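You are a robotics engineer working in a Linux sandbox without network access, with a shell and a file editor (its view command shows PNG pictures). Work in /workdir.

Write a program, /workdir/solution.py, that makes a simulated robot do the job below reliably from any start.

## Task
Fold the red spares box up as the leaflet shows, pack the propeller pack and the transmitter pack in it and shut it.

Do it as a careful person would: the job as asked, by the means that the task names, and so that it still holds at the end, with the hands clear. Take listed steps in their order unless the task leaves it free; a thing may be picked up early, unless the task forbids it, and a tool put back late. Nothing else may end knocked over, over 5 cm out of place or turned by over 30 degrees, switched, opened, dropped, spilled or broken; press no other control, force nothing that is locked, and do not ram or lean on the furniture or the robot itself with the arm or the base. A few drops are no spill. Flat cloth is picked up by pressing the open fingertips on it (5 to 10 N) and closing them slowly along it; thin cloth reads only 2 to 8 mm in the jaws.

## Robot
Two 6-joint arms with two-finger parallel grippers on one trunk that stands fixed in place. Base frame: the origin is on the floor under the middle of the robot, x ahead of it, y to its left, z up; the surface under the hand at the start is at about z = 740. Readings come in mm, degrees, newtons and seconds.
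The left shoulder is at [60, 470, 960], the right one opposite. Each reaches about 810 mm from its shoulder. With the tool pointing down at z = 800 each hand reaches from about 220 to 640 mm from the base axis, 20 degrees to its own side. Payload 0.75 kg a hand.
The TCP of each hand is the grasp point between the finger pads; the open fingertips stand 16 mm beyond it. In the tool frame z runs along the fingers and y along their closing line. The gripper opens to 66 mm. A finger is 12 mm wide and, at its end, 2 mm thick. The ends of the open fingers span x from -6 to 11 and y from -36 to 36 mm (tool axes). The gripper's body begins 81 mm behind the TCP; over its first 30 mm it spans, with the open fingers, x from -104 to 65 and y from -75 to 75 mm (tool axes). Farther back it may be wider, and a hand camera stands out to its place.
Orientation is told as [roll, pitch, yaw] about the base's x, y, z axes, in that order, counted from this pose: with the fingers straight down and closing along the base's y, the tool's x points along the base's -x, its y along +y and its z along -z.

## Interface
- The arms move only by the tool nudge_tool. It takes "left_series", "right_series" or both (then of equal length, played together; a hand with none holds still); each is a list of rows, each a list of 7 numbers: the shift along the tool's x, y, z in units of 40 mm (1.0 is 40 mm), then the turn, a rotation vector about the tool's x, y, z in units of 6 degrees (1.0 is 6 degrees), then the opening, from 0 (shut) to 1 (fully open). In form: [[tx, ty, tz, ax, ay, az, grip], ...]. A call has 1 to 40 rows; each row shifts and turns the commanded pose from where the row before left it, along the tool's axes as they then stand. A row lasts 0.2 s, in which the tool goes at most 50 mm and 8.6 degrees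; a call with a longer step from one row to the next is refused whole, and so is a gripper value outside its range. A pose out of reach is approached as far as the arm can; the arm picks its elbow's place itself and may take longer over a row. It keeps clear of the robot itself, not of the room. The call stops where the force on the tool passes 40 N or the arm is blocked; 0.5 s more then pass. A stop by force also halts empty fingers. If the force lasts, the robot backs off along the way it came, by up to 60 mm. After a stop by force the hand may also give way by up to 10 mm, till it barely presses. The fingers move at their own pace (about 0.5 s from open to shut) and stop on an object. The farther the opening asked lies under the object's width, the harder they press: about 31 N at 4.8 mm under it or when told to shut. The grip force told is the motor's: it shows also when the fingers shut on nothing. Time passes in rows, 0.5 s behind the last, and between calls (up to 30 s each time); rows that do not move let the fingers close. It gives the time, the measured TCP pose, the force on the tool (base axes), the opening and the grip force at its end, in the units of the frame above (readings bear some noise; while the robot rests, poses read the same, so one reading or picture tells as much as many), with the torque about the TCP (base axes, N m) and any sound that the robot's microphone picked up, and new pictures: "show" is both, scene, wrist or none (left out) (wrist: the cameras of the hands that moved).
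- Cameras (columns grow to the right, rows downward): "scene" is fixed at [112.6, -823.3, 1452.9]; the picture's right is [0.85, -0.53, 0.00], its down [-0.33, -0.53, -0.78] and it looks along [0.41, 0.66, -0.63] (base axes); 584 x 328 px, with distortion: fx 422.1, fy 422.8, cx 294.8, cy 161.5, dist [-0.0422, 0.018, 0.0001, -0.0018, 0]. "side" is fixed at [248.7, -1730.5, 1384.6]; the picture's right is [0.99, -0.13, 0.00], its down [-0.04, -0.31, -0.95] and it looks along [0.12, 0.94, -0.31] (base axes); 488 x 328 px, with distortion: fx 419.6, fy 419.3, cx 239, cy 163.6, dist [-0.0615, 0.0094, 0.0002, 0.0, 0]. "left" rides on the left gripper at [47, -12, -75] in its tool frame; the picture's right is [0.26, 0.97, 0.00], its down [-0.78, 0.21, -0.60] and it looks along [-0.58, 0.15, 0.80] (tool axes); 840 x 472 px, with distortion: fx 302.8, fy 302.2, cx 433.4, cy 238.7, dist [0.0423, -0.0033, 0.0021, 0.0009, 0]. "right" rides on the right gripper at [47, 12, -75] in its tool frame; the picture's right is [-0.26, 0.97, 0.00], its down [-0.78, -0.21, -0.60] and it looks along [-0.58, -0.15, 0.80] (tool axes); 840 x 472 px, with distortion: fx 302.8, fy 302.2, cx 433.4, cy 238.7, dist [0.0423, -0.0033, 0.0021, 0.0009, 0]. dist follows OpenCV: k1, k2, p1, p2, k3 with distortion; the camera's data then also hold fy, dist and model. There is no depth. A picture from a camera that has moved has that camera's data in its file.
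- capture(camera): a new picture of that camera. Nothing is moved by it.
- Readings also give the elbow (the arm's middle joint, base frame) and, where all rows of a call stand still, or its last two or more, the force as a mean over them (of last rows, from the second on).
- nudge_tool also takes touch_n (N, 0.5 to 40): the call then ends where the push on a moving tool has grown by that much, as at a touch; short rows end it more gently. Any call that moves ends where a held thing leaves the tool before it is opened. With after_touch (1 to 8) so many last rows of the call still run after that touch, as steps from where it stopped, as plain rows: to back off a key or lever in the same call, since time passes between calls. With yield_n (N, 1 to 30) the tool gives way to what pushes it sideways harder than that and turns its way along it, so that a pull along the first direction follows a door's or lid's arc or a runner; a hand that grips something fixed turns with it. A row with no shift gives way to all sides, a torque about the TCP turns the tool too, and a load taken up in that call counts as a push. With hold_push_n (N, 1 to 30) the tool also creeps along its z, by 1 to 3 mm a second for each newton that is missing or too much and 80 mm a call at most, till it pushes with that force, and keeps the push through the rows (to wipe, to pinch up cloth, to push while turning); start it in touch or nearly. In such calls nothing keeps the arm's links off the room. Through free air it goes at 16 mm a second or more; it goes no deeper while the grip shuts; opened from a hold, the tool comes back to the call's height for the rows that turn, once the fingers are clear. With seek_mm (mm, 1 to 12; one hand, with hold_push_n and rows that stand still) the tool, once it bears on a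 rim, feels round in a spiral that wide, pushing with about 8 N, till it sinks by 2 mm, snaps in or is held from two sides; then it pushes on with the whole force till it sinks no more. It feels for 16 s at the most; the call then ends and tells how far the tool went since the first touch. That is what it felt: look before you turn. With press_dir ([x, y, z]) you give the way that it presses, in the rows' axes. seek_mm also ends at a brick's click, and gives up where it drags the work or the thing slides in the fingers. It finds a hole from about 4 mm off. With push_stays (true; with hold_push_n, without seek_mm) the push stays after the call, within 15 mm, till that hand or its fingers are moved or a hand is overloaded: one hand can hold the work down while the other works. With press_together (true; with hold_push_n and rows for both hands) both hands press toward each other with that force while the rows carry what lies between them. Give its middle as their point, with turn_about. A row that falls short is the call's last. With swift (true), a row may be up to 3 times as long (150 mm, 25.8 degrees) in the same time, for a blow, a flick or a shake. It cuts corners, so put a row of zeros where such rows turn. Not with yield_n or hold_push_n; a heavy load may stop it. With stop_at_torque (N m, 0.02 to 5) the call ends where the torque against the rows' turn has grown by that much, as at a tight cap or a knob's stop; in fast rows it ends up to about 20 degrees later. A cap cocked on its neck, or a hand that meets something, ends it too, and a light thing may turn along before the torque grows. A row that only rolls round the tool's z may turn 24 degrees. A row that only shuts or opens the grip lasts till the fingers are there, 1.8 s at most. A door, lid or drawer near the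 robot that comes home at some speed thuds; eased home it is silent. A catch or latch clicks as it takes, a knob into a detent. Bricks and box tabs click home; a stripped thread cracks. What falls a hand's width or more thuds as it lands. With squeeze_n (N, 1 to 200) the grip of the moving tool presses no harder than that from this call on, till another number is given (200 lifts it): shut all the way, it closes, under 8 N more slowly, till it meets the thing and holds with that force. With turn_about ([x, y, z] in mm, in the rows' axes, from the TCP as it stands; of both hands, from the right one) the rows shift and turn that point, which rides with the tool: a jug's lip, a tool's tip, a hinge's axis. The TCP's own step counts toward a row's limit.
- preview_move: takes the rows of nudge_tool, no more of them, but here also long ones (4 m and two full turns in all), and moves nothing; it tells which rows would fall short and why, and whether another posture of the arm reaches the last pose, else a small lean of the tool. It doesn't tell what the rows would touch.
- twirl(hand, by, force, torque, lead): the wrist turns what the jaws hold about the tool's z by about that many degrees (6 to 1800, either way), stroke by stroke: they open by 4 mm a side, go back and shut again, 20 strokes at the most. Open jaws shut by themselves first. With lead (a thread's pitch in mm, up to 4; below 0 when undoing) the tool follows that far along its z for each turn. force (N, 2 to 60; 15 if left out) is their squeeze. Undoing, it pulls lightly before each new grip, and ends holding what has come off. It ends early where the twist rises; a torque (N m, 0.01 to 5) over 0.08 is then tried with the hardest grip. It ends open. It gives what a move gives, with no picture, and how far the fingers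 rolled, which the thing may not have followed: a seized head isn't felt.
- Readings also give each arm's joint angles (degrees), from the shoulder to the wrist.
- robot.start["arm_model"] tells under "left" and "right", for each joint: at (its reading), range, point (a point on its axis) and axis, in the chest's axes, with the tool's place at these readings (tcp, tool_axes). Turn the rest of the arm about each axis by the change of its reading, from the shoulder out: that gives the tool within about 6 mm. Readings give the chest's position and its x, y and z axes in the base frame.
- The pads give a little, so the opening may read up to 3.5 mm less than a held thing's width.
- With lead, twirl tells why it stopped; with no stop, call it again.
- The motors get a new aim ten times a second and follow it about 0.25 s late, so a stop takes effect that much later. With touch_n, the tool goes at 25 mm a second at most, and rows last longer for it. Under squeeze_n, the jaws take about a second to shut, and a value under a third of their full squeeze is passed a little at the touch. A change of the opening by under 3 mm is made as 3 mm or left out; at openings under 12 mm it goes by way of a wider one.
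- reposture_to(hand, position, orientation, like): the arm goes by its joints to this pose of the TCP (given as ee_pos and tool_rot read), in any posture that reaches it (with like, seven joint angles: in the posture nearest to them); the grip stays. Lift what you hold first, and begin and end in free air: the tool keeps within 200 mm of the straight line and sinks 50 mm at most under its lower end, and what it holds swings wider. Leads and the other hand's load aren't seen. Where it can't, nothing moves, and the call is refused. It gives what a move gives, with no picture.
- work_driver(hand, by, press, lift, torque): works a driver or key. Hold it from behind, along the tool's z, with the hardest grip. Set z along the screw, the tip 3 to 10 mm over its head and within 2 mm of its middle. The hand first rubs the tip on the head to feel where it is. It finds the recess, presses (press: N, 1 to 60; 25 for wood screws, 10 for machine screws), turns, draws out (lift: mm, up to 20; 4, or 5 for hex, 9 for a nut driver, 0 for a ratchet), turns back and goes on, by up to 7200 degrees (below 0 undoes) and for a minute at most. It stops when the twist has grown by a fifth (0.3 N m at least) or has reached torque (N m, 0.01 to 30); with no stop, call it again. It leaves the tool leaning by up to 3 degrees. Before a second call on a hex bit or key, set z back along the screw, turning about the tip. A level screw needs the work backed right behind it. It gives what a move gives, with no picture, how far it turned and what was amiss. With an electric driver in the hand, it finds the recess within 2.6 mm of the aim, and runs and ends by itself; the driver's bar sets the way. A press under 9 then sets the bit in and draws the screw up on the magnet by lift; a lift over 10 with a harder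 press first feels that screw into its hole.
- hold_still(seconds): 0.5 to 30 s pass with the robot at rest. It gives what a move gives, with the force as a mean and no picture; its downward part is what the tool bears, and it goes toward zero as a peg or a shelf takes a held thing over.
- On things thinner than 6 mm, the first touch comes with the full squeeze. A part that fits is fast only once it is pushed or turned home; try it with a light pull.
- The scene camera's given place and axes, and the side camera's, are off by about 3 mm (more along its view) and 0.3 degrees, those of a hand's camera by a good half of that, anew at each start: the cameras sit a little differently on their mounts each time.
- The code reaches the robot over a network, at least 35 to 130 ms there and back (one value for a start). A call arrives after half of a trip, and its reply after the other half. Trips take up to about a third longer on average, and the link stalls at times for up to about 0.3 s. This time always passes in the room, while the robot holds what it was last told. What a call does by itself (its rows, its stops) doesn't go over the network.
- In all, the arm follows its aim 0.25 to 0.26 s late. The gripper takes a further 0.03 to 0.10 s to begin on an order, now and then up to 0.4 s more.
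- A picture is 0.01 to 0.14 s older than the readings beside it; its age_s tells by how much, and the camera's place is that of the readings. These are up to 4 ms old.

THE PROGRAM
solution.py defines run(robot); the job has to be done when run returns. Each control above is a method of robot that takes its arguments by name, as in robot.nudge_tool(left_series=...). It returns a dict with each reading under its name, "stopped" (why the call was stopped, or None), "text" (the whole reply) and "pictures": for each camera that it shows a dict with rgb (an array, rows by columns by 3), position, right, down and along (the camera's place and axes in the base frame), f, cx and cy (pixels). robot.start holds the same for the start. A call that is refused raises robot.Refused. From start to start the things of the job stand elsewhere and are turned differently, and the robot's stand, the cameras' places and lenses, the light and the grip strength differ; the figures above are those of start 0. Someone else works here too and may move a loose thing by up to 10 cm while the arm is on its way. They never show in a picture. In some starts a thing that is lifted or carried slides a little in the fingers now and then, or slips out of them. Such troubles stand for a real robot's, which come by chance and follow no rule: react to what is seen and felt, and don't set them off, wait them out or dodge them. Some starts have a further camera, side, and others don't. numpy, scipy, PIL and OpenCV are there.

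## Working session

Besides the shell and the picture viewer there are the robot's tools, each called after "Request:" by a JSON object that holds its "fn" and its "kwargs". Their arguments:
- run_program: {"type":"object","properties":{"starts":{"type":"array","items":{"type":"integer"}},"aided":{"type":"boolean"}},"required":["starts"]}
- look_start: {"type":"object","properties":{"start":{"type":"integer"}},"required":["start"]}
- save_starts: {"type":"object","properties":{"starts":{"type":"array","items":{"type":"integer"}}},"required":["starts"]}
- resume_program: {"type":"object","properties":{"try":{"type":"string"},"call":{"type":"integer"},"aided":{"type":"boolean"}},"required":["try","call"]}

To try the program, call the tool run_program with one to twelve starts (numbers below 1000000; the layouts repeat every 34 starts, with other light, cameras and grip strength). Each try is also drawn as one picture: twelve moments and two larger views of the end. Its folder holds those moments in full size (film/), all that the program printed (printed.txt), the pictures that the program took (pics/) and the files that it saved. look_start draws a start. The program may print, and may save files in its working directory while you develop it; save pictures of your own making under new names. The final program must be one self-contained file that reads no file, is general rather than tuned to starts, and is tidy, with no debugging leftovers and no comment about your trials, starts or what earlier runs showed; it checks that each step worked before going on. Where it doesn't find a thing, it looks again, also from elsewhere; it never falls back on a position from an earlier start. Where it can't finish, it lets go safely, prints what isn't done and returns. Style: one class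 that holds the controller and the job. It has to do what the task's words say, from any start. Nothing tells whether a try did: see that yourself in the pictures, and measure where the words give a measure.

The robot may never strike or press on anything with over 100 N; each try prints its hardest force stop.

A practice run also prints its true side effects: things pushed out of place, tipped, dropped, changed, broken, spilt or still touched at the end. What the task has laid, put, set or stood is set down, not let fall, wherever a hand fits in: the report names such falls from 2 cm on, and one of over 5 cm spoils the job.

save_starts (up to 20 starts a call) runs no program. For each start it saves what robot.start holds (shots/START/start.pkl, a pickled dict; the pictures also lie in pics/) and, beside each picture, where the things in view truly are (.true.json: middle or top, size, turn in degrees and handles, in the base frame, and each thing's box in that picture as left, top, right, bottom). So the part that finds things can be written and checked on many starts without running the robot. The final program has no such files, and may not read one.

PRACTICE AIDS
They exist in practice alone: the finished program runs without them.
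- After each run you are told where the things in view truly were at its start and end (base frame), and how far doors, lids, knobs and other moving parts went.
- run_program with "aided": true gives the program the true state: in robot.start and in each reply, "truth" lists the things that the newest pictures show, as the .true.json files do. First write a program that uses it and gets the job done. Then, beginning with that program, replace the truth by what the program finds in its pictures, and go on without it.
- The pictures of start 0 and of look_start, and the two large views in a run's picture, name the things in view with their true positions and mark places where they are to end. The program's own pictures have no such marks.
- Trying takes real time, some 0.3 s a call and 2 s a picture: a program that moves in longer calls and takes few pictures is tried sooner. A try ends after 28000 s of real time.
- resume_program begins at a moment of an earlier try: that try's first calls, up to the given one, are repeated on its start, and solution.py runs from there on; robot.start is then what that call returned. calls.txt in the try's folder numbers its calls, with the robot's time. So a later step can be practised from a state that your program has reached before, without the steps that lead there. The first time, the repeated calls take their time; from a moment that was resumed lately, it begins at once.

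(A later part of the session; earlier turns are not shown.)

View /workdir/view/a.png

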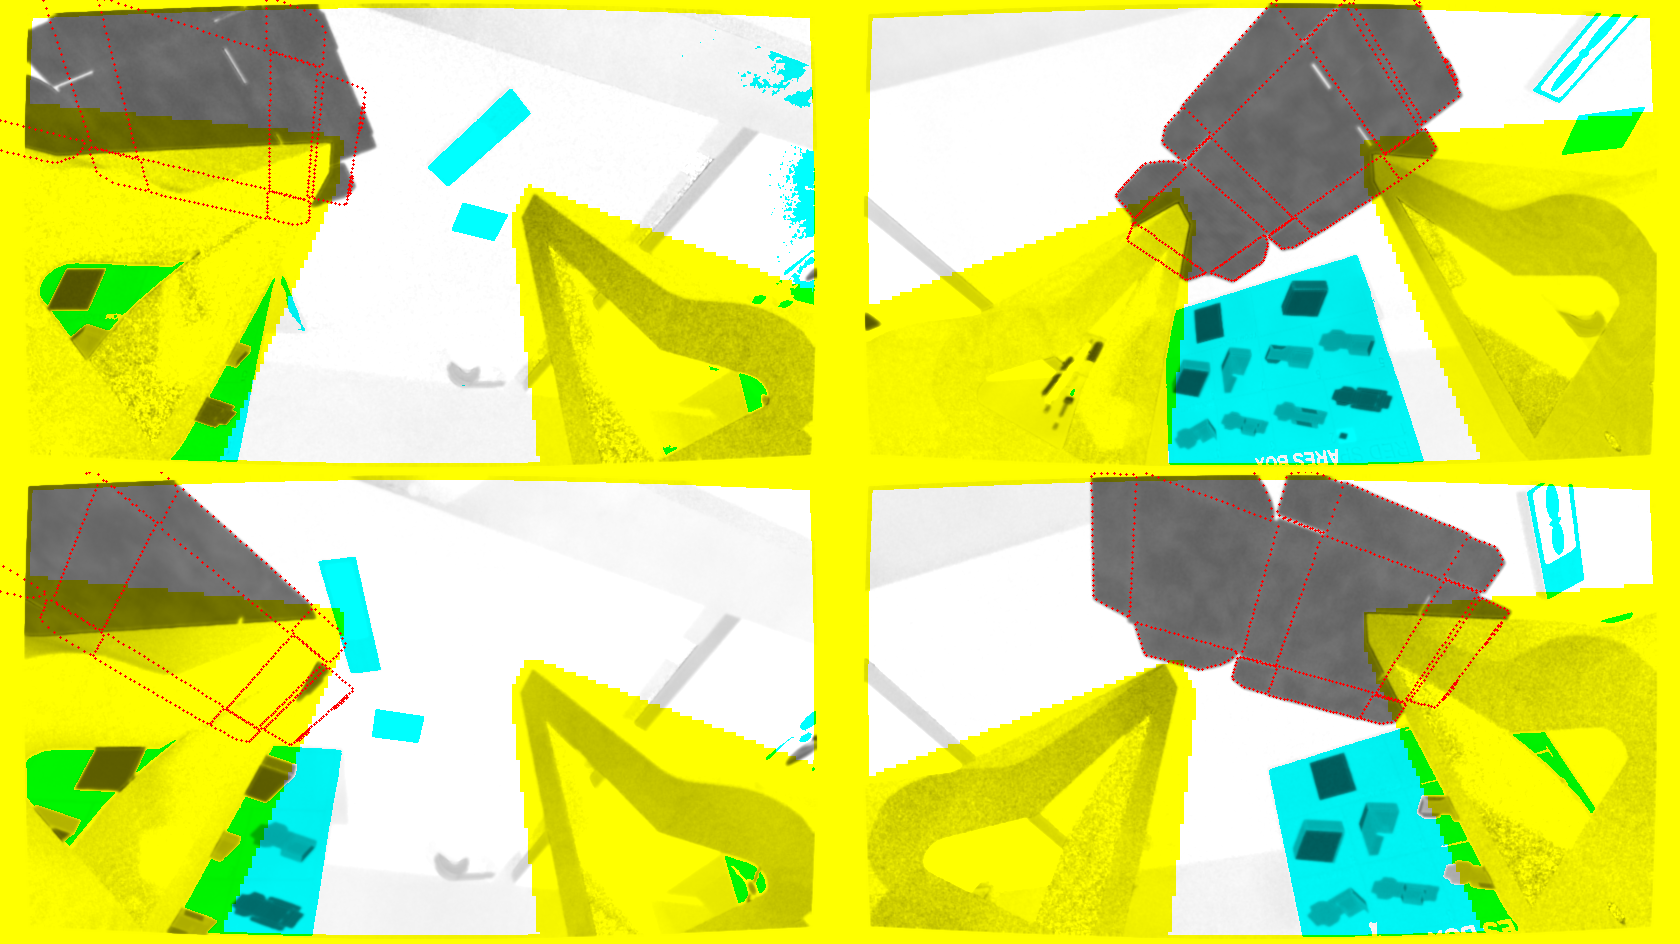

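```bash
cd /workdir; ls; cat b.sh; cat src/a_head.py
```

```text
__pycache__
b.sh
dev
m.py
o.sh
pics
runs
shots
solution.py
src
start0
view
#!/bin/bash
# b.sh [script.py]: builds solution.py; with a script, the dev harness is appended
cd /workdir; cat src/[a-z]_*.py > solution.py; cp solution.py dev/prog.py
if [ -n "$1" ]; then cat dev/tail.py >> solution.py; cp solution.py dev/progdev.py; cat $1 >> solution.py; fi
python3 -m py_compile solution.py
"""Folds the red spares box as its leaflet shows, packs both packs in it and shuts it.

Lengths are in mm, angles in degrees, forces in N. The box's frame has its origin under the middle of the base,
Y toward the lid and Z up. The box is worked with its lid to the right, so X points toward the robot ("near"),
the left hand works at the front wall and the right hand at the lid.
"""
from types import SimpleNamespace

import cv2
import numpy as np
from numpy.lib.stride_tricks import sliding_window_view
from scipy.ndimage import gaussian_filter1d, map_coordinates
from scipy.optimize import least_squares
from scipy.spatial import ConvexHull
from scipy.spatial.transform import Rotation

LEFT, RIGHT = HANDS = ('left', 'right')
SIGN = {LEFT: -1, RIGHT: 1}
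TABLE = 740.0
UP = np.array([0.0, 0.0, 1.0])
STILL = np.zeros(3)
DOWN_POSE = np.diag([-1.0, 1.0, -1.0])
TIP = np.array([2.3, 0.0, 16.8])                      # middle of the fingertips, tool frame
OPEN = 66.0
REACH = 570.0                                         # comfortable distance from shoulder to wrist
PLAY = np.array([.13, .45, .39, .16, .22, .18])       # joint friction over stiffness, degrees
PLAY_LOADED = np.array([0, .08, 0, 0, 0, 0])          # its growth per N m of gravity load
SAG = np.array([0, .175, .085, .5, .6, .5])           # degrees per N m of gravity load
STIFF = np.array([250, 265, 230, 60, 60, 30.0])       # joint stiffness, N m per radian

CARD = 2.8                                            # thickness of the card
PACKS = {'propeller pack': (134, 40), 'transmitter pack': (70, 50)}
PACK_HEIGHT = 18.0
BACKGROUND, INNER_FACE, OUTER_FACE, CUT_EDGE = range(4)
COLOURS = np.array([[90, 90], [225, 82], [150, 35], [110, 75.0]])     # their red, and mean of green and blue


class Setback(Exception):
    """A step did not go as planned."""


# ---- geometry ----

def vec(*values):
    return np.array(values, float)


def unit(v):
    return v / np.linalg.norm(v)


def cos(degrees):
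    return np.cos(np.radians(degrees))


def sin(degrees):
    return np.sin(np.radians(degrees))


def wrap(degrees, period=360):
    return (degrees + period / 2) % period - period / 2


def ramp(value, start, end):
    return float(np.clip((value - start) / (end - start), 0, 1))


def turn(vector):
    """Rotation matrix of a rotation vector."""
    return cv2.Rodrigues(np.radians(np.asarray(vector, float)))[0]


def turn_of(matrix):
    return np.degrees(Rotation.from_matrix(matrix).as_rotvec())


def about(axis, degrees):
    return turn(np.eye(3)[axis] * degrees)


def placed(points, place):
    """Plane points after a turn by place[2] and a shift by place[:2]."""
    return np.asarray(points, float) @ about(2, place[2])[:2, :2].T + place[:2]


def rectangle(size):
    return np.array([(1, 1), (-1, 1), (-1, -1), (1, -1)]) * np.array(size) / 2


def between(a, b, t):
    """The waypoint a share t of the way from a to b."""
    mixed = {key: a[key] + (b[key] - a[key]) * t for key in ('tip', 'at', 'gap', 'push')}
    return dict(mixed, R=a['R'] @ turn(turn_of(a['R'].T @ b['R']) * t))


def tool_axes(facing, lean=0.0, tilt=0.0, frame=np.eye(3)):
    """The hand's camera looks toward `facing` (from the frame's X); the fingers lean toward Y and tilt toward X."""
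    return frame @ about(1, -tilt) @ about(0, lean) @ about(2, facing) @ DOWN_POSE


def finger(R, toward, gap):
    """The inner edge of the tip of the finger on the side `toward`, in the tool frame."""
    return TIP + vec(0, np.sign(R[:, 1] @ toward) * gap / 2, 0)


# ---- the arms' kinematics ----

def shoulder(hand):
    return vec(60, -470 * SIGN[hand], 960)


def forward(hand, q):
    """Tool position, tool axes, joint axes and points on them, for six joint angles."""
    s, base = SIGN[hand], shoulder(hand)
    a = about(2, s * q[0])
    b = a @ about(1, q[1])
    c = b @ about(1, q[2] - 90)
    d = c @ about(0, s * q[3])
    e = d @ about(1, q[4])
    f = e @ about(0, s * q[5])
    elbow = base + b @ [60, 0, 300]
    wrist = elbow + c @ [300, 0, 0]
    axes = np.array([s * UP, a[:, 1], a[:, 1], s * c[:, 0], d[:, 1], s * e[:, 0]])
    return wrist + 199.8 * f[:, 0], f @ about(1, 90), axes, np.array([base, base, elbow, wrist, wrist, wrist])


def inverse(hand, p, R):
    """Joint angles (elbow up, wrist unflipped) for a tool pose; beyond reach the arm is stretched toward it."""
    s, w = SIGN[hand], p - 199.8 * R[:, 2] - shoulder(hand)
    upper, flat = np.hypot(60, 300), np.hypot(w[0], w[1])
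    span = min(np.hypot(flat, w[2]), 603)
    rise = np.arctan2(w[2], flat) + np.arccos((upper ** 2 + span ** 2 - 300 ** 2) / (2 * upper * span))
    fore = np.degrees(np.arctan2(w[2] - upper * np.sin(rise), flat - upper * np.cos(rise)))
    q0 = np.degrees(np.arctan2(w[1], w[0]))
    q1 = 90 - np.degrees(rise + np.arctan2(60, 300))
    m = (about(2, q0) @ about(1, -fore)).T @ R @ about(1, -90)
    q3, q4, q5 = np.degrees([np.arctan2(m[1, 0], -m[2, 0]), np.arccos(np.clip(m[0, 0], -1, 1)),
                             np.arctan2(m[0, 1], m[0, 2])])
    return vec(s * q0, q1, 90 - q1 - fore, s * q3, q4, s * q5)


def shortfall(hand, tip, R):
    """The level shift that brings a pose of the fingertips within comfortable reach."""
    w = tip - R @ (TIP + 199.8 * UP) - shoulder(hand)
    excess = np.hypot(w[0], w[1]) - np.sqrt(REACH ** 2 - w[2] ** 2)
    return -unit(vec(w[0], w[1], 0)) * max(excess, 0)


def hand_solids(gap):
    """Generous convex hulls of the fingers and of the gripper's body, in the tool frame."""
    sections = [(-5, 9.5, -2, 4, 19), (-25, 24, 1, 27, -33), (-30, 30, 1, 31, -50), (-30, 30, 1, 31, -70)]
    parts = [[(x, s * (gap / 2 + y), z) for x0, x1, y0, y1, z in sections for x in (x0, x1) for y in (y0, y1)]
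             for s in (1, -1)]
    for x0, x1, y1, z0, z1 in (-35, 30, 80, -68, -105), (-108, 68, 32, -62, -132), (-45, 45, 45, -100, -260):
        parts.append([(x, y, z) for x in (x0, x1) for y in (-y1, y1) for z in (z0, z1)])
    return [ConvexHull(part).equations for part in parts]


# ---- the blank as a tree of hinged panels ----

def make_panels():
    """Each panel with its parent, its crease (a point and the direction away from it) and its flat outline."""
    def mirrored(*half):
        return [*half, *[(-x, y) for x, y in half[::-1]]]

    plan = {'base': (None, (0, 0), (0, 0), mirrored((86.5, -81.5), (86.5, 81.5))),
            'front wall': ('base', (0, -81.5), (0, -1), mirrored((87.5, -132.5), (87.5, -81.5))),
            'wall top': ('front wall', (0, -132.5), (0, -1), mirrored((83, -139.4), (83, -132.5))),
            'inner wall': ('wall top', (0, -139.4), (0, -1), mirrored((80.5, -187.5), (83, -139.4))),
            'back wall': ('base', (0, 81.5), (0, 1), mirrored((87.5, 81.5), (87.5, 132.5))),
            'lid': ('back wall', (0, 132.5), (0, 1), mirrored((82, 132.5), (82, 285.6))),
            'flap': ('lid', (0, 285.6), (0, 1), mirrored((78, 285.6), (65, 329.5)))}
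    ear = np.array([(89, 78.2), (136, 78.2), (136, 118), (126, 137.3), (89, 137.3)])
    wing = np.array([(82, 139), (96, 146), (107, 156), (125.5, 184), (125.5, 263), (82, 279)])
    for where, s in ('near', 1), ('far', -1):
        side = where + ' side'
        plan[side] = 'base', (86.5 * s, 0), (s, 0), rectangle((51.2, 156.4)) + (112.1 * s, 0)
        plan[where + ' front ear'] = side, (0, -78.2), (0, -1), ear * (s, -1)
        plan[where + ' back ear'] = side, (0, 78.2), (0, 1), ear * (s, 1)
        plan[where + ' wing'] = 'lid', (82 * s, 0), (s, 0), wing * (s, 1)
        plan[where + ' tab'] = 'inner wall', (0, 0), (0, 0), rectangle((31, 2.8)) + (48 * s, -188.9)
    panels = {name: SimpleNamespace(parent=parent, hinge=vec(*hinge, CARD / 2), out=vec(*out, 0),
                                    outline=np.array(outline, float)) for name, (parent, hinge, out, outline) in plan.items()}
    for name, panel in panels.items():
        panel.planes, panel.shades = [(0, 0, 1, -CARD), (0, 0, -1, 0)], [INNER_FACE, OUTER_FACE]
        panel.points, panel.tangents = [], []
        for a, b in zip(panel.outline, np.roll(panel.outline, -1, axis=0)):
            along, length = unit(b - a), np.linalg.norm(b - a)
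            normal = vec(along[1], -along[0])
            normal *= np.sign(normal @ (a - panel.outline.mean(axis=0)))
            creases = [p for p in panels.values() if (p is panel or p.parent == name) and p.out.any()
                       and np.abs((np.array([a, b]) - p.hinge[:2]) @ p.out[:2]).max() < .1]
            panel.planes.append((*normal, 0, -normal @ a))
            panel.shades.append(OUTER_FACE if creases else CUT_EDGE)
            if all(p is panel for p in creases):
                count = max(int(length / 6), 1)
                panel.points += [(*(a + (b - a) * (k + .5) / count), CARD / 2) for k in range(count)]
                panel.tangents += [(*along, 0)] * count
        panel.planes, panel.shades = np.array(panel.planes), np.array(panel.shades)
        panel.points, panel.tangents = np.reshape(panel.points, (-1, 3)), np.reshape(panel.tangents, (-1, 3))
    return panels


PANELS = make_panels()
CREASES = [name for name, panel in PANELS.items() if panel.out.any()]
OWNERS = np.array([name for name, panel in PANELS.items() for _ in panel.points])


def panel_frames(place, angles):
    """Rotation and shift that take each panel from the flat plan to where it is."""
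    frames = {None: (about(2, place[2]), vec(place[0], place[1], TABLE))}
    for name, panel in PANELS.items():
        R, t = frames[panel.parent]
        Q = turn(vec(panel.out[1], -panel.out[0], 0) * angles.get(name, 0))
        frames[name] = R @ Q, t + R @ (panel.hinge - Q @ panel.hinge)
    return frames


def edge_points(frames, slid=0.0):
    """Points along all edges of the box, optionally slid along their edge."""
    return np.vstack([(p.points + slid * p.tangents) @ frames[name][0].T + frames[name][1] for name, p in PANELS.items()])


def footprint(place, angles):
    """The panels' outlines seen from straight above."""
    frames = panel_frames(place, angles)
    return [(p.outline @ frames[name][0][:, :2].T + frames[name][1])[:, :2] for name, p in PANELS.items()]


# ---- pictures ----

def pierce(planes, origin, rays):
    """How far along each ray it enters a convex solid (infinity for a miss), and through which plane."""
    slope = rays @ planes[:, :3].T
    with np.errstate(divide='ignore', invalid='ignore'):
        depth = -(planes[:, :3] @ origin + planes[:, 3]) / slope
    entries = np.where(slope < 0, depth, -np.inf)
    entry, leaving = entries.max(axis=1), np.where(slope > 0, depth, np.inf).min(axis=1)
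    return np.where((entry > 0) & (entry < leaving), entry, np.inf), entries.argmax(axis=1)


def rays_of(view, pixels):
    return np.column_stack([(pixels - view.centre) / view.focal, np.ones(len(pixels))]) @ view.R.T


def pixels_of(view, points, error=np.zeros(6)):
    """Where points show, and their depth; `error` shifts and turns the camera."""
    seen = (points - view.p - error[:3]) @ (turn(error[3:]) @ view.R)
    depth = np.maximum(seen[..., 2], 1.0)
    return seen[..., :2] / depth[..., None] * view.focal + view.centre, depth


def draw_box(view, frames, pixels):
    """The shade and the depth that the box would show at these pixels."""
    rays = rays_of(view, pixels)
    shades, nearest = np.full(len(rays), BACKGROUND), np.full(len(rays), np.inf)
    for name, panel in PANELS.items():
        R, t = frames[name]
        depth, plane = pierce(panel.planes, (view.p - t) @ R, rays @ R)
        shades = np.where(depth < nearest, panel.shades[plane], shades)
        nearest = np.minimum(depth, nearest)
    return shades, nearest


def sample(image, pixels):
    return map_coordinates(image, [pixels[..., 1], pixels[..., 0]], order=1)


def match_edges(view, frames, reach):
    """Slides the expected look of each visible edge point across the picture, by up to `reach` pixels.

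    Gives the points' numbers, the edges' normals, where each fits best and whether it fits there at all.
    """
    points = edge_points(frames)
    pixels, depth = pixels_of(view, points)
    along = pixels_of(view, edge_points(frames, 1.0))[0] - pixels
    foreshortened = np.linalg.norm(along, axis=1) * depth / view.focal[0] < .35
    ids = np.flatnonzero((depth > 40) & ~foreshortened & (sample(view.clear, pixels) > 9))
    ids = ids[draw_box(view, frames, pixels[ids])[1] > depth[ids] - 6]
    pixels, along = pixels[ids], along[ids] / np.linalg.norm(along[ids], axis=1, keepdims=True)
    normals = along[:, ::-1] * (1, -1)
    across = pixels[:, None] + np.arange(-7, 7.1, .5)[:, None] * normals[:, None]
    colours = COLOURS[draw_box(view, frames, across.reshape(-1, 2))[0]].reshape(*across.shape)
    colours = gaussian_filter1d(colours, 2.0, axis=1, mode='nearest')
    expected = colours[..., 1] / colours[..., 0]
    telling = np.ptp(expected[:, 7:-7], axis=1) > .17
    ids, pixels, along, normals, expected = (a[telling] for a in (ids, pixels, along, normals, expected))
    across = pixels[:, None] + np.arange(-7 - reach, 7.1 + reach, .5)[:, None] * normals[:, None]
    found = np.mean([sample(view.pale, across + k * along[:, None]) for k in (-4, -2, 0, 2, 4)], axis=0)
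    hidden = sliding_window_view(sample(view.clear, across), expected.shape[1], axis=1).min(axis=2) < .5
    difference = sliding_window_view(found, expected.shape[1], axis=1) - expected[:, None]
    shifts = np.arange(-reach, reach + .1, .5)
    misfit = (difference.var(axis=2) + .15 * difference.mean(axis=2) ** 2) / expected.var(axis=1)[:, None]
    misfit += .15 * (shifts / reach) ** 2 + 9 * hidden
    best, rows = misfit[:, 1:-1].argmin(axis=1) + 1, np.arange(len(ids))
    before, least, after = (misfit[rows, best + k] for k in (-1, 0, 1))
    shift = shifts[best] + np.clip(.25 * (before - after) / np.maximum(before - 2 * least + after, 1e-6), -.5, .5)
    return ids, normals, pixels + shift[:, None] * normals, least < .7


def fit_box(views, place, angles, spread, camera_spread, reaches):
    """Adjusts the box's place, its creases and each view's camera until the box's edges lie on the pictures'.

    `spread` tells how uncertain x, y, heading and each crease are. The views' cameras are corrected in place.
    """
    first = np.concatenate([place, [angles[name] for name in CREASES], np.zeros(6 * len(views))])
    spread = np.concatenate([spread, *[np.repeat(camera_spread, 3)] * len(views)])
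    state, free, own = first.copy(), np.flatnonzero(spread), 3 + len(CREASES)

    def frames_of(x):
        return panel_frames(x[:3], dict(zip(CREASES, x[3:])))

    for reach in reaches:
        matches = [match_edges(view, frames_of(state), reach) for view in views]

        def offsets(change):
            points, errors = edge_points(frames_of(state + change)), change[own:].reshape(-1, 6)
            return np.concatenate([((pixels_of(view, points[ids], error)[0] - targets) * normals).sum(axis=1)
                                   for view, error, (ids, normals, targets, _) in zip(views, errors, matches)])

        good, step = np.concatenate([match[3] for match in matches]), np.zeros(len(state))
        residual = offsets(step)
        slopes = np.column_stack([(offsets(.01 * row) - residual) / .01 for row in np.eye(len(state))[free]])
        for scale in np.geomspace(reach / 2, max(reach / 8, .8), 8):
            weights = good / (1 + ((residual + slopes @ step[free]) / scale) ** 2) ** 2 / 4
            certainty = (slopes.T * weights) @ slopes + np.diag(spread[free] ** -2.0)
            step[free] = -np.linalg.solve(certainty, slopes.T @ (weights * residual) + (state - first)[free] / spread[free] ** 2)
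        agree = good & (np.abs(offsets(step)) < 1.8)
        state += step
        for view, error in zip(views, step[own:].reshape(-1, 6)):
            view.p, view.R = view.p + error[:3], turn(error[3:]) @ view.R
    return SimpleNamespace(place=state[:3], angles=dict(zip(CREASES, state[3:])), agree=agree, certainty=certainty,
                           owners=OWNERS[np.concatenate([match[0] for match in matches])],
                           sound=agree.sum() >= 25 and agree.mean() > .55)


def likeliest_angle(views, place, angles, name, candidates):
    """The angle of one crease with which the box looks most like the pictures."""
    moved = [name] + [child for child, panel in PANELS.items() if panel.parent == name]
    poses = [panel_frames(place, {**angles, name: angle}) for angle in candidates]
    swept = np.vstack([edge_points(frames)[np.isin(OWNERS, moved)] for frames in poses])
    misfit = np.zeros(len(poses))
    for view in views:
        region = np.zeros(view.pale.shape, np.uint8)
        cv2.fillConvexPoly(region, cv2.convexHull(np.clip(pixels_of(view, swept)[0], -3000, 3000).astype(np.int32)), 1)
        rows, columns = np.nonzero(cv2.dilate(region, np.ones((9, 9))) & (view.clear > 1))
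        pixels = np.column_stack([columns, rows])[::max(len(rows) // 5000, 1) | 1].astype(float)
        found = sample(view.pale, pixels)
        for k, frames in enumerate(poses):
            colours = COLOURS[draw_box(view, frames, pixels)[0]]
            misfit[k] += np.minimum((colours[:, 1] / colours[:, 0] - found) ** 2, .12).sum() * len(rows) / max(len(found), 1)
    return candidates[misfit.argmin()]


def from_above(views, layer, corner, cells, cell, height):
    """The mean of one layer of the views on a level grid (rows along y, columns along x), and where it was seen."""
    x, y = np.meshgrid(corner[0] + cell * np.arange(cells[0]), corner[1] + cell * np.arange(cells[1]))
    total, count = np.zeros(x.shape, np.float32), np.zeros(x.shape, np.float32)
    for view in views:
        pixels = pixels_of(view, np.dstack([x, y, np.full(x.shape, TABLE + height)]))[0]
        pixels = np.clip(pixels, -9, 9999).astype(np.float32)
        seen = cv2.remap(view.clear, pixels, None, cv2.INTER_NEAREST) > 0
        total += seen * cv2.remap(getattr(view, layer), pixels, None, cv2.INTER_LINEAR)
        count += seen
    return total / np.maximum(count, 1), count > 0


def register(views, layer, outlines, height, centre, reach, headings, cell, margin):
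    """Searches for a shape that shows in a layer while a margin round it doesn't: its score (1 at best) and place."""
    radius = int((max(np.linalg.norm(o, axis=1).max() for o in outlines) + margin) / cell) + 1
    half = np.ceil(np.broadcast_to(reach, 2) / cell).astype(int)
    corner = centre - (half + radius) * cell
    share, seen = from_above(views, layer, corner, 2 * (half + radius) + 1, cell, height)
    evidence = (2 * share - 1) * seen
    x, y = np.meshgrid(*[np.linspace(-1, 1, 2 * n + 1) for n in half])
    best = -np.inf, None
    for heading in headings:
        shape = np.zeros((2 * radius + 1,) * 2, np.uint8)
        for outline in outlines:
            cv2.fillPoly(shape, [np.round((placed(outline, vec(0, 0, heading)) / cell + radius) * 16).astype(np.int32)], 1, shift=4)
        rim = cv2.dilate(shape, np.ones((2 * int(margin / cell) + 1,) * 2)) - shape
        scores = cv2.matchTemplate(evidence, np.float32(shape / shape.sum() - rim / rim.sum()) / 2, cv2.TM_CCORR)
        scores -= .01 * (x ** 2 + y ** 2)
        row, column = np.unravel_index(scores.argmax(), scores.shape)
        if scores[row, column] > best[0]:
            best = scores[row, column], vec(*(centre + (vec(column, row) - half) * cell), heading)
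    return best
```

```bash
cd /workdir; cat src/b_arms.py; cat src/c_see.py
```

```text
class BoxPacker:
    """Controls both arms, keeps track of the box and the packs, and does the job."""

    def __init__(self, robot):
        self.robot = robot
        self.arms = {hand: SimpleNamespace(trim=STILL, at=TIP) for hand in HANDS}
        self.errors = {hand: np.zeros(12) for hand in HANDS}    # joint offsets, then the camera's shift and turn
        self.doubt = np.diag(np.square([2.5] * 6 + [1.5] * 3 + [.2] * 3) .tolist() * 2 + [1e4] * 3)
        self.place, self.angles = vec(380, 0, 180), dict.fromkeys(CREASES, 0.0)
        self.packs, self.obstacles, self.heard = {}, np.zeros((0, 2)), ''
        self.read(robot.start)
        for hand, arm in self.arms.items():
            self.anchor(hand)
            arm.grip = arm.gap

    # ---- arms ----

    def call(self, control, **arguments):
        try:
            self.read(getattr(self.robot, control)(**arguments))
        except self.robot.Refused as refusal:
            raise Setback(f'{control} was refused: {refusal}')
        return self.reply

    def read(self, reply):
        self.reply = reply
        self.heard += str(reply.get('heard', ''))
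        for hand, arm in self.arms.items():
            if hand + '_ee_pos' in reply:
                axes = Rotation.from_euler('xyz', reply[hand + '_tool_rot'], degrees=True).as_matrix() @ DOWN_POSE
                arm.read = np.array(reply[hand + '_ee_pos'], float), axes
                arm.q = inverse(hand, *arm.read)
                arm.gap = reply[hand + '_finger_gap']

    def anchor(self, hand):
        """Takes the pose as read for the commanded one, as it is at the start and after a stop."""
        arm = self.arms[hand]
        arm.command, arm.aim, arm.push, arm.way = arm.read, arm.q.copy(), STILL, np.zeros(6)

    def pose(self, hand, q=None):
        """Where the tool truly is when the joints read q (as they do now, if left out)."""
        return forward(hand, (self.arms[hand].q if q is None else q) + self.errors[hand][:6])[:2]

    def tip(self, hand):
        p, R = self.pose(hand)
        return p + R @ self.arms[hand].at

    def goal(self, hand):
        """The waypoint that the hand was last sent to."""
        arm = self.arms[hand]
        p, R = self.pose(hand, arm.aim)
        return dict(tip=p + R @ arm.at, R=R, at=arm.at, gap=arm.grip, push=arm.push)

    def command_for(self, hand, q, way, push, at):
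        """The pose to command so that the soft, sticky joints come to rest at q and exert `push`."""
        p, R, axes, points = forward(hand, q)
        torque = np.einsum('ij,ij->i', axes, np.cross(p + R @ at - points, push)) / 1000
        links = [(1, .8, (points[1] + points[2]) / 2), (2, .77, .45 * points[2] + .55 * points[3]),
                 (5, .97, points[3] + 98 * R[:, 2] - 9 * R[:, 0])]
        load = sum(np.einsum('ij,ij->i', axes, np.cross(centre - points, -9.81e-3 * mass * UP)) * (np.arange(6) <= last)
                   for last, mass, centre in links)
        play = PLAY + PLAY_LOADED * np.abs(load)
        p, R = forward(hand, q - SAG * load + way * play + np.degrees(torque / STIFF))[:2]
        return p + self.arms[hand].trim, R

    def aim(self, hand, goal, moving=True):
        """Makes a waypoint the hand's aim and gives the pose to command for it."""
        arm = self.arms[hand]
        q = inverse(hand, goal['tip'] - goal['R'] @ goal['at'], goal['R']) - self.errors[hand][:6]
        weight = np.clip(np.abs(q - arm.aim) / .04, 0, 1)
        arm.way = arm.way * (1 - weight) + weight * np.sign(q - arm.aim)
        arm.aim, arm.grip, arm.push, arm.at = q, goal['gap'], goal['push'], goal['at']
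        return self.command_for(hand, q, arm.way * moving, arm.push, arm.at)

    def add_rows(self, rows, commands):
        """Appends the rows that take each hand to its new commanded pose."""
        steps = {hand: (p - self.arms[hand].command[0], turn_of(self.arms[hand].command[1].T @ R))
                 for hand, (p, R) in commands.items()}
        count = 1 + int(max(max(np.linalg.norm(shift) / 48, np.linalg.norm(twist) / 8.3) for shift, twist in steps.values()))
        for hand, (shift, twist) in steps.items():
            arm = self.arms[hand]
            for k in range(count):
                R = arm.command[1] @ turn(twist * k / count)
                rows[hand].append([*(R.T @ shift / count / 40).tolist(), *(twist / count / 6).tolist(),
                                   float(np.clip(arm.grip / OPEN, 0, 1))])
            arm.command = commands[hand]

    def play(self, rows, **options):
        for k in range(0, max(map(len, rows.values())), 40):
            stopped = self.call('nudge_tool', **{hand + '_series': rows[hand][k:k + 40] for hand in rows}, **options)['stopped']
            if stopped:
                for hand in HANDS:
                    self.anchor(hand)
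                raise Setback(stopped)

    def move(self, plans, step=25.0, twist=5.0, rest=True, free=False, **options):
        """Takes each hand through its list of waypoints, by at most `step` and `twist` a row.

        A waypoint sets any of: tip (where the tool's point `at` is to be), R (tool axes), gap (opening) and
        push (the force to exert). With `free` the move ends in free air, and its error trims the sag model.
        """
        now, rows = {hand: self.goal(hand) for hand in plans}, {hand: [] for hand in plans}
        for k in range(max(map(len, plans.values()))):
            then = {hand: {**now[hand], **(plan[k] if k < len(plan) else {})} for hand, plan in plans.items()}
            count = max(max(1, np.linalg.norm(b['tip'] - a['tip']) / step, np.linalg.norm(b['push'] - a['push']) / 4,
                            np.linalg.norm(turn_of(a['R'].T @ b['R'])) / twist) for a, b in zip(now.values(), then.values()))
            for t in np.linspace(0, 1, int(np.ceil(count)) + 1)[1:]:
                self.add_rows(rows, {hand: self.aim(hand, between(now[hand], then[hand], t)) for hand in plans})
            now = then
        for moving in (True, True, False) if rest else ():
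            self.add_rows(rows, {hand: self.aim(hand, now[hand], moving) for hand in plans})
        self.play(rows, **options)
        for hand in plans if free else ():
            self.arms[hand].trim = self.arms[hand].trim + np.clip(.4 * (now[hand]['tip'] - self.tip(hand)), -1.5, 1.5)

    def go(self, hand, *waypoints, **options):
        self.move({hand: list(waypoints)}, **options)

    def travel(self, hand, tip, R, gap=OPEN):
        """Moves through free air, turning the wrist the way round that its last joint allows."""
        start, end = self.goal(hand), dict(tip=tip + shortfall(hand, tip, R), R=R, at=TIP, gap=gap, push=STILL)
        first, last = self.arms[hand].aim, inverse(hand, end['tip'] - R @ TIP, R)
        self.go(hand, *[dict(between(start, end, t), R=forward(hand, first + (last - first) * t)[1]) for t in (1 / 3, 2 / 3)],
                end, step=40, twist=8, squeeze_n=200)

    def jump(self, hand, tip, R):
        """Goes to a pose in free air by the joints, which also makes the commanded pose known exactly."""
        arm = self.arms[hand]
        q = inverse(hand, tip - R @ TIP, R) - self.errors[hand][:6]
        p, Q = self.command_for(hand, q, 0, STILL, TIP)
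        self.call('reposture_to', hand=hand, position=p.tolist(), like=[*q[:2].tolist(), 0.0, *q[2:].tolist()],
                  orientation=Rotation.from_matrix(Q @ DOWN_POSE).as_euler('xyz', degrees=True).tolist())
        arm.command, arm.aim, arm.push, arm.way, arm.at = (p, Q), q, STILL, np.zeros(6), TIP

    def set_gap(self, hand, gap, rows=4, **options):
        """Works the fingers alone."""
        self.arms[hand].grip = gap
        self.play({hand: [[0.0] * 6 + [gap / OPEN]] * rows}, **options)

    def rise(self, *hands, height=110):
        """Takes the push off and lifts the fingertips straight up to a height over the table."""
        tips = {hand: self.goal(hand)['tip'] for hand in hands}
        self.move({hand: [dict(push=STILL), dict(tip=vec(*tip[:2], max(tip[2], TABLE + height)))] for hand, tip in tips.items()})

    def stand_by(self, hand):
        """Takes a hand out of the way, to its own side."""
        self.rise(hand)
        self.travel(hand, vec(360, -SIGN[hand] * 430, TABLE + 220), tool_axes(0))

    # ---- the box's frame ----

    def axes(self):
        return about(2, self.place[2])

    def world(self, *point):
        return vec(*self.place[:2], TABLE) + self.axes() @ vec(*point)

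    def local(self, point):
        return (point - self.world(0, 0, 0)) @ self.axes()

    def attitude(self, facing, lean=0.0, tilt=0.0):
        return tool_axes(facing, lean, tilt, self.axes())

    # ---- seeing ----

    def camera(self, view, errors):
        """Where a view's camera was, given the errors of its arm."""
        p, R = forward(view.hand, view.q + errors[:6])[:2]
        return p + R @ (view.mount[0] + errors[6:9]), R @ turn(errors[9:]) @ view.mount[1]

    def settle(self, views):
        """Puts the views' cameras where the present calibration has them."""
        for view in views:
            view.p, view.R = self.camera(view, self.errors[view.hand])

    def snapshot(self, hand):
        """A picture of a hand's camera, free of distortion, with its pose and its layers.

        Layers: pale (1 for grey, low for red), red, bright (white or blue like a pack), white, and clear
        (the distance in pixels to the nearest one that a hand hides).
        """
        picture, arm = self.call('capture', camera=hand)['pictures'][hand], self.arms[hand]
        p, R = arm.read
        view = SimpleNamespace(hand=hand, q=arm.q.copy(), focal=vec(picture['f'], picture['fy']),
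                               centre=vec(picture['cx'], picture['cy']),
                               mount=((picture['position'] - p) @ R, R.T @ np.column_stack([picture[k] for k in ('right', 'down', 'along')])))
        self.settle([view])
        height, width = picture['rgb'].shape[:2]
        lens = np.array([[view.focal[0], 0, view.centre[0]], [0, view.focal[1], view.centre[1]], [0, 0, 1]])
        maps = cv2.initUndistortRectifyMap(lens, np.asarray(picture['dist'], float), None, lens, (width, height), cv2.CV_32FC1)
        rgb = cv2.GaussianBlur(cv2.remap(np.float32(picture['rgb']), *maps, cv2.INTER_LINEAR), (0, 0), .6)

        rows, columns = np.mgrid[2:height:4, 2:width:4]
        rays, hidden = rays_of(view, np.column_stack([columns.ravel(), rows.ravel()])), False
        for other in HANDS:
            p, R = self.pose(other)
            for solid in hand_solids(self.arms[other].gap)[:2 if other == hand else None]:
                hidden = hidden | np.isfinite(pierce(solid, (view.p - p) @ R, rays @ R)[0])
        hidden = cv2.resize(np.uint8(hidden).reshape(rows.shape), (width, height), interpolation=cv2.INTER_NEAREST)
        shown = (hidden == 0) & (np.abs(maps[0] - width / 2) < width / 2 - 3) & (np.abs(maps[1] - height / 2) < height / 2 - 3)
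        shown[[0, -1]] = shown[:, [0, -1]] = False
        view.clear = cv2.distanceTransform(np.uint8(shown), cv2.DIST_L2, 3)

        least, most = rgb.min(axis=2), rgb.max(axis=2)
        grey = rgb[shown & (least > .72 * most) & (most > 45) & (most < 165)]
        table = np.median(grey, axis=0) if len(grey) > 500 else vec(95, 95, 95)
        red, green, blue = np.moveaxis(rgb / np.float32(table), 2, 0)
        view.pale = np.minimum((green + blue + .06) / (2 * red + .06), 1)
        view.red = np.float32((view.pale < .68) & (red > .7))
        view.white = np.float32((np.minimum(red, blue) > 1.7) & (view.pale > .82))
        view.bright = np.zeros_like(view.white)
        patches = np.uint8((view.white > 0) | (blue > 1.35) & (blue > 1.3 * red))
        cv2.drawContours(view.bright, cv2.findContours(patches, cv2.RETR_EXTERNAL, cv2.CHAIN_APPROX_SIMPLE)[0], -1, 1, cv2.FILLED)
        return view

    def view_from(self, hand, tip, R):
        self.travel(hand, tip, R)
        return self.snapshot(hand)

    def overview(self, across=0.0):
        """Pictures of the whole work area from high above; `across` shifts the viewpoints."""
        views = []
        for hand, y in (LEFT, 190), (RIGHT, -290):
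            for tilt in (-22, -2, 18):
                views.append(self.view_from(hand, vec(370 + 1.5 * tilt, y + across, TABLE + 320), tool_axes(0, 0, tilt)))
        return views

    def spot_box(self, views, reach, turns, centre=None):
        """A rough place of the box, from where the views show red."""
        return register(views, 'red', footprint(STILL, self.angles), CARD, self.place[:2] if centre is None else centre,
                        reach, self.place[2] + turns, 5, 25)

    def learn(self, view):
        """Learns the joint offsets, the camera's seat and the place of the flat blank from one picture of it."""
        self.settle([view])
        place = self.spot_box([view], 130, np.arange(-21, 22, 3))[1]
        fit = fit_box([view], place, self.angles, np.zeros(3 + len(CREASES)), (40, 5), (28, 20, 12, 6, 4, 4))
        if not fit.sound:
            return False
        slack = np.diag(np.square([.5] * 3 + [.12] * 3))
        weigh = np.linalg.cholesky(np.linalg.inv(np.linalg.inv(fit.certainty) + slack)).T
        known = np.concatenate([self.errors[LEFT], self.errors[RIGHT], self.place])

        def misfit(x, trust):
            p, R = self.camera(view, x[:12] if view.hand == LEFT else x[12:24])
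            Q = about(2, place[2] - x[26])
            error = np.r_[Q @ (p - vec(*x[24:26], 0)) + vec(*place[:2], 0) - view.p, turn_of(Q @ R @ view.R.T)]
            return np.r_[weigh @ error, trust @ (x - known)]

        for moved in 0, 1e4:
            trust = np.linalg.cholesky(np.linalg.inv(self.doubt + np.diag([0] * 24 + [moved] * 3))).T
            solution = least_squares(misfit, known, args=(trust,))
            if solution.cost < 25:
                self.errors, self.place = {LEFT: solution.x[:12], RIGHT: solution.x[12:24]}, solution.x[24:]
                self.doubt = np.linalg.inv(solution.jac.T @ solution.jac)
                return True
        return False

    def calibrate(self):
        """Looks at the flat blank in the postures of the work, since the arms' readings are some degrees off."""
        self.doubt[24:, 24:] += 1e4 * np.eye(3)
        for hand, other in (RIGHT, LEFT), (LEFT, RIGHT):
            self.stand_by(other)
            s, learnt = SIGN[hand], 0
            for x, y, z, facing, lean, tilt in ((-60, 20, 170, 0, 5, -10), (0, 0, 110, 0, 42, 0), (0, 110, 130, 90, 30, 0),
                                                (0, 150, 150, 90, 0, 0), (60, 60, 130, 160, 15, 8), (0, -60, 140, -80, 35, 0),
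                                                (70, 40, 110, 10, 15, 20), (-30, 80, 100, 45, 10, -8)):
                middle = self.world(0, 70, 0)
                tip, R = vec(max(middle[0], 360) + x, middle[1] - s * y, TABLE + z), tool_axes(s * facing, s * lean, tilt)
                learnt += self.learn(self.view_from(hand, tip, R))
            if learnt < 4:
                raise Setback(f'the {hand} camera does not make out the blank')

    def survey(self):
        """Finds the blank and the leaflet, and calibrates both arms."""
        for across in 0, -110, 110:
            views = self.overview(across)
            score, place = self.spot_box(views, (250, 550), np.arange(0, 360, 4), vec(400, -100))
            if score > .4:
                break
        else:
            raise Setback('the blank is nowhere to be seen')
        self.place = place
        for view in sorted(views, key=lambda v: -(v.red * (v.clear > 0)).sum()):
            self.learn(view)
        self.calibrate()
        self.settle(views)
        for name in PACKS:
            self.spot_pack(name, views)
        self.map_obstacles(views)

    def map_obstacles(self, views):
        """Notes what is white on the far part of the table, packs aside: the foot of the leaflet's stand."""
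        corner, cell = vec(470, -700), 4
        white = from_above(views, 'white', corner, (90, 260), cell, 0)[0] > .45
        rows, columns = np.nonzero(cv2.morphologyEx(np.uint8(white), cv2.MORPH_OPEN, np.ones((2, 2))))
        self.obstacles = corner + cell * np.column_stack([columns, rows])
        for name, place in self.packs.items():
            offsets = np.abs(placed(self.obstacles - place[:2], vec(0, 0, -place[2])))
            self.obstacles = self.obstacles[(offsets > np.array(PACKS[name]) / 2 + 25).any(axis=1)]

    def room(self, y, width):
        """Up to which x the table is free, within `width` of y."""
        return self.obstacles[np.abs(self.obstacles[:, 1] - y) < width, 0].min(initial=750)

    def spot_pack(self, name, views, near=None, floor=0.0):
        """Finds a pack that lies flat on a floor, anywhere or near a point; False if the views don't show it."""
        shape, top = [rectangle(PACKS[name])], floor + PACK_HEIGHT
        centre, reach = (vec(450, 0), (300, 450)) if near is None else (near, 130)
        score, place = register(views, 'bright', shape, top, centre, reach, np.arange(0, 180, 6), 3, 9)
        score, place = register(views, 'bright', shape, top, place[:2], 8, place[2] + np.arange(-6, 7), 1, 7)
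        if score > .68:
            self.packs[name] = place
        return score > .68

    def track(self, views, **ranges):
        """Updates the box's place and creases from pictures. `ranges` gives creases whose angle is only known to lie
        between two values, as near_side=(0, 30)."""
        ranges = {name.replace('_', ' '): span for name, span in ranges.items()}
        place, angles = self.place, dict(self.angles)
        for search in False, True:
            self.settle(views)
            if search:
                place = self.spot_box(views, 130, np.arange(-21, 22, 3))[1]
            spread = [12, 12, 4] + [10 if name in ranges else 2 for name in CREASES]
            fit = fit_box(views, place, angles, spread, (.3, .05), (28, 16, 8))
            for name, (low, high) in ranges.items():
                fit.angles[name] = likeliest_angle(views, fit.place, fit.angles, name, np.arange(low, high + 1, 3.0))
            fit = fit_box(views, fit.place, fit.angles, [6, 6, 2] + [3] * len(CREASES), (.3, .05), (8, 4, 4))
            if fit.sound:
                self.place, self.angles = fit.place, fit.angles
                return True
        return False

    def look(self, hand, *stations, **ranges):
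        """Tracks the box from viewpoints (X, Y, Z, facing, lean, tilt) in its frame, and from higher up if need be."""
        for higher in 0, 90:
            views = [self.view_from(hand, self.world(x, y, z + higher), self.attitude(*angles)) for x, y, z, *angles in stations]
            if self.track(views, **ranges):
                return
        raise Setback('the box is not where or as it should be')
```

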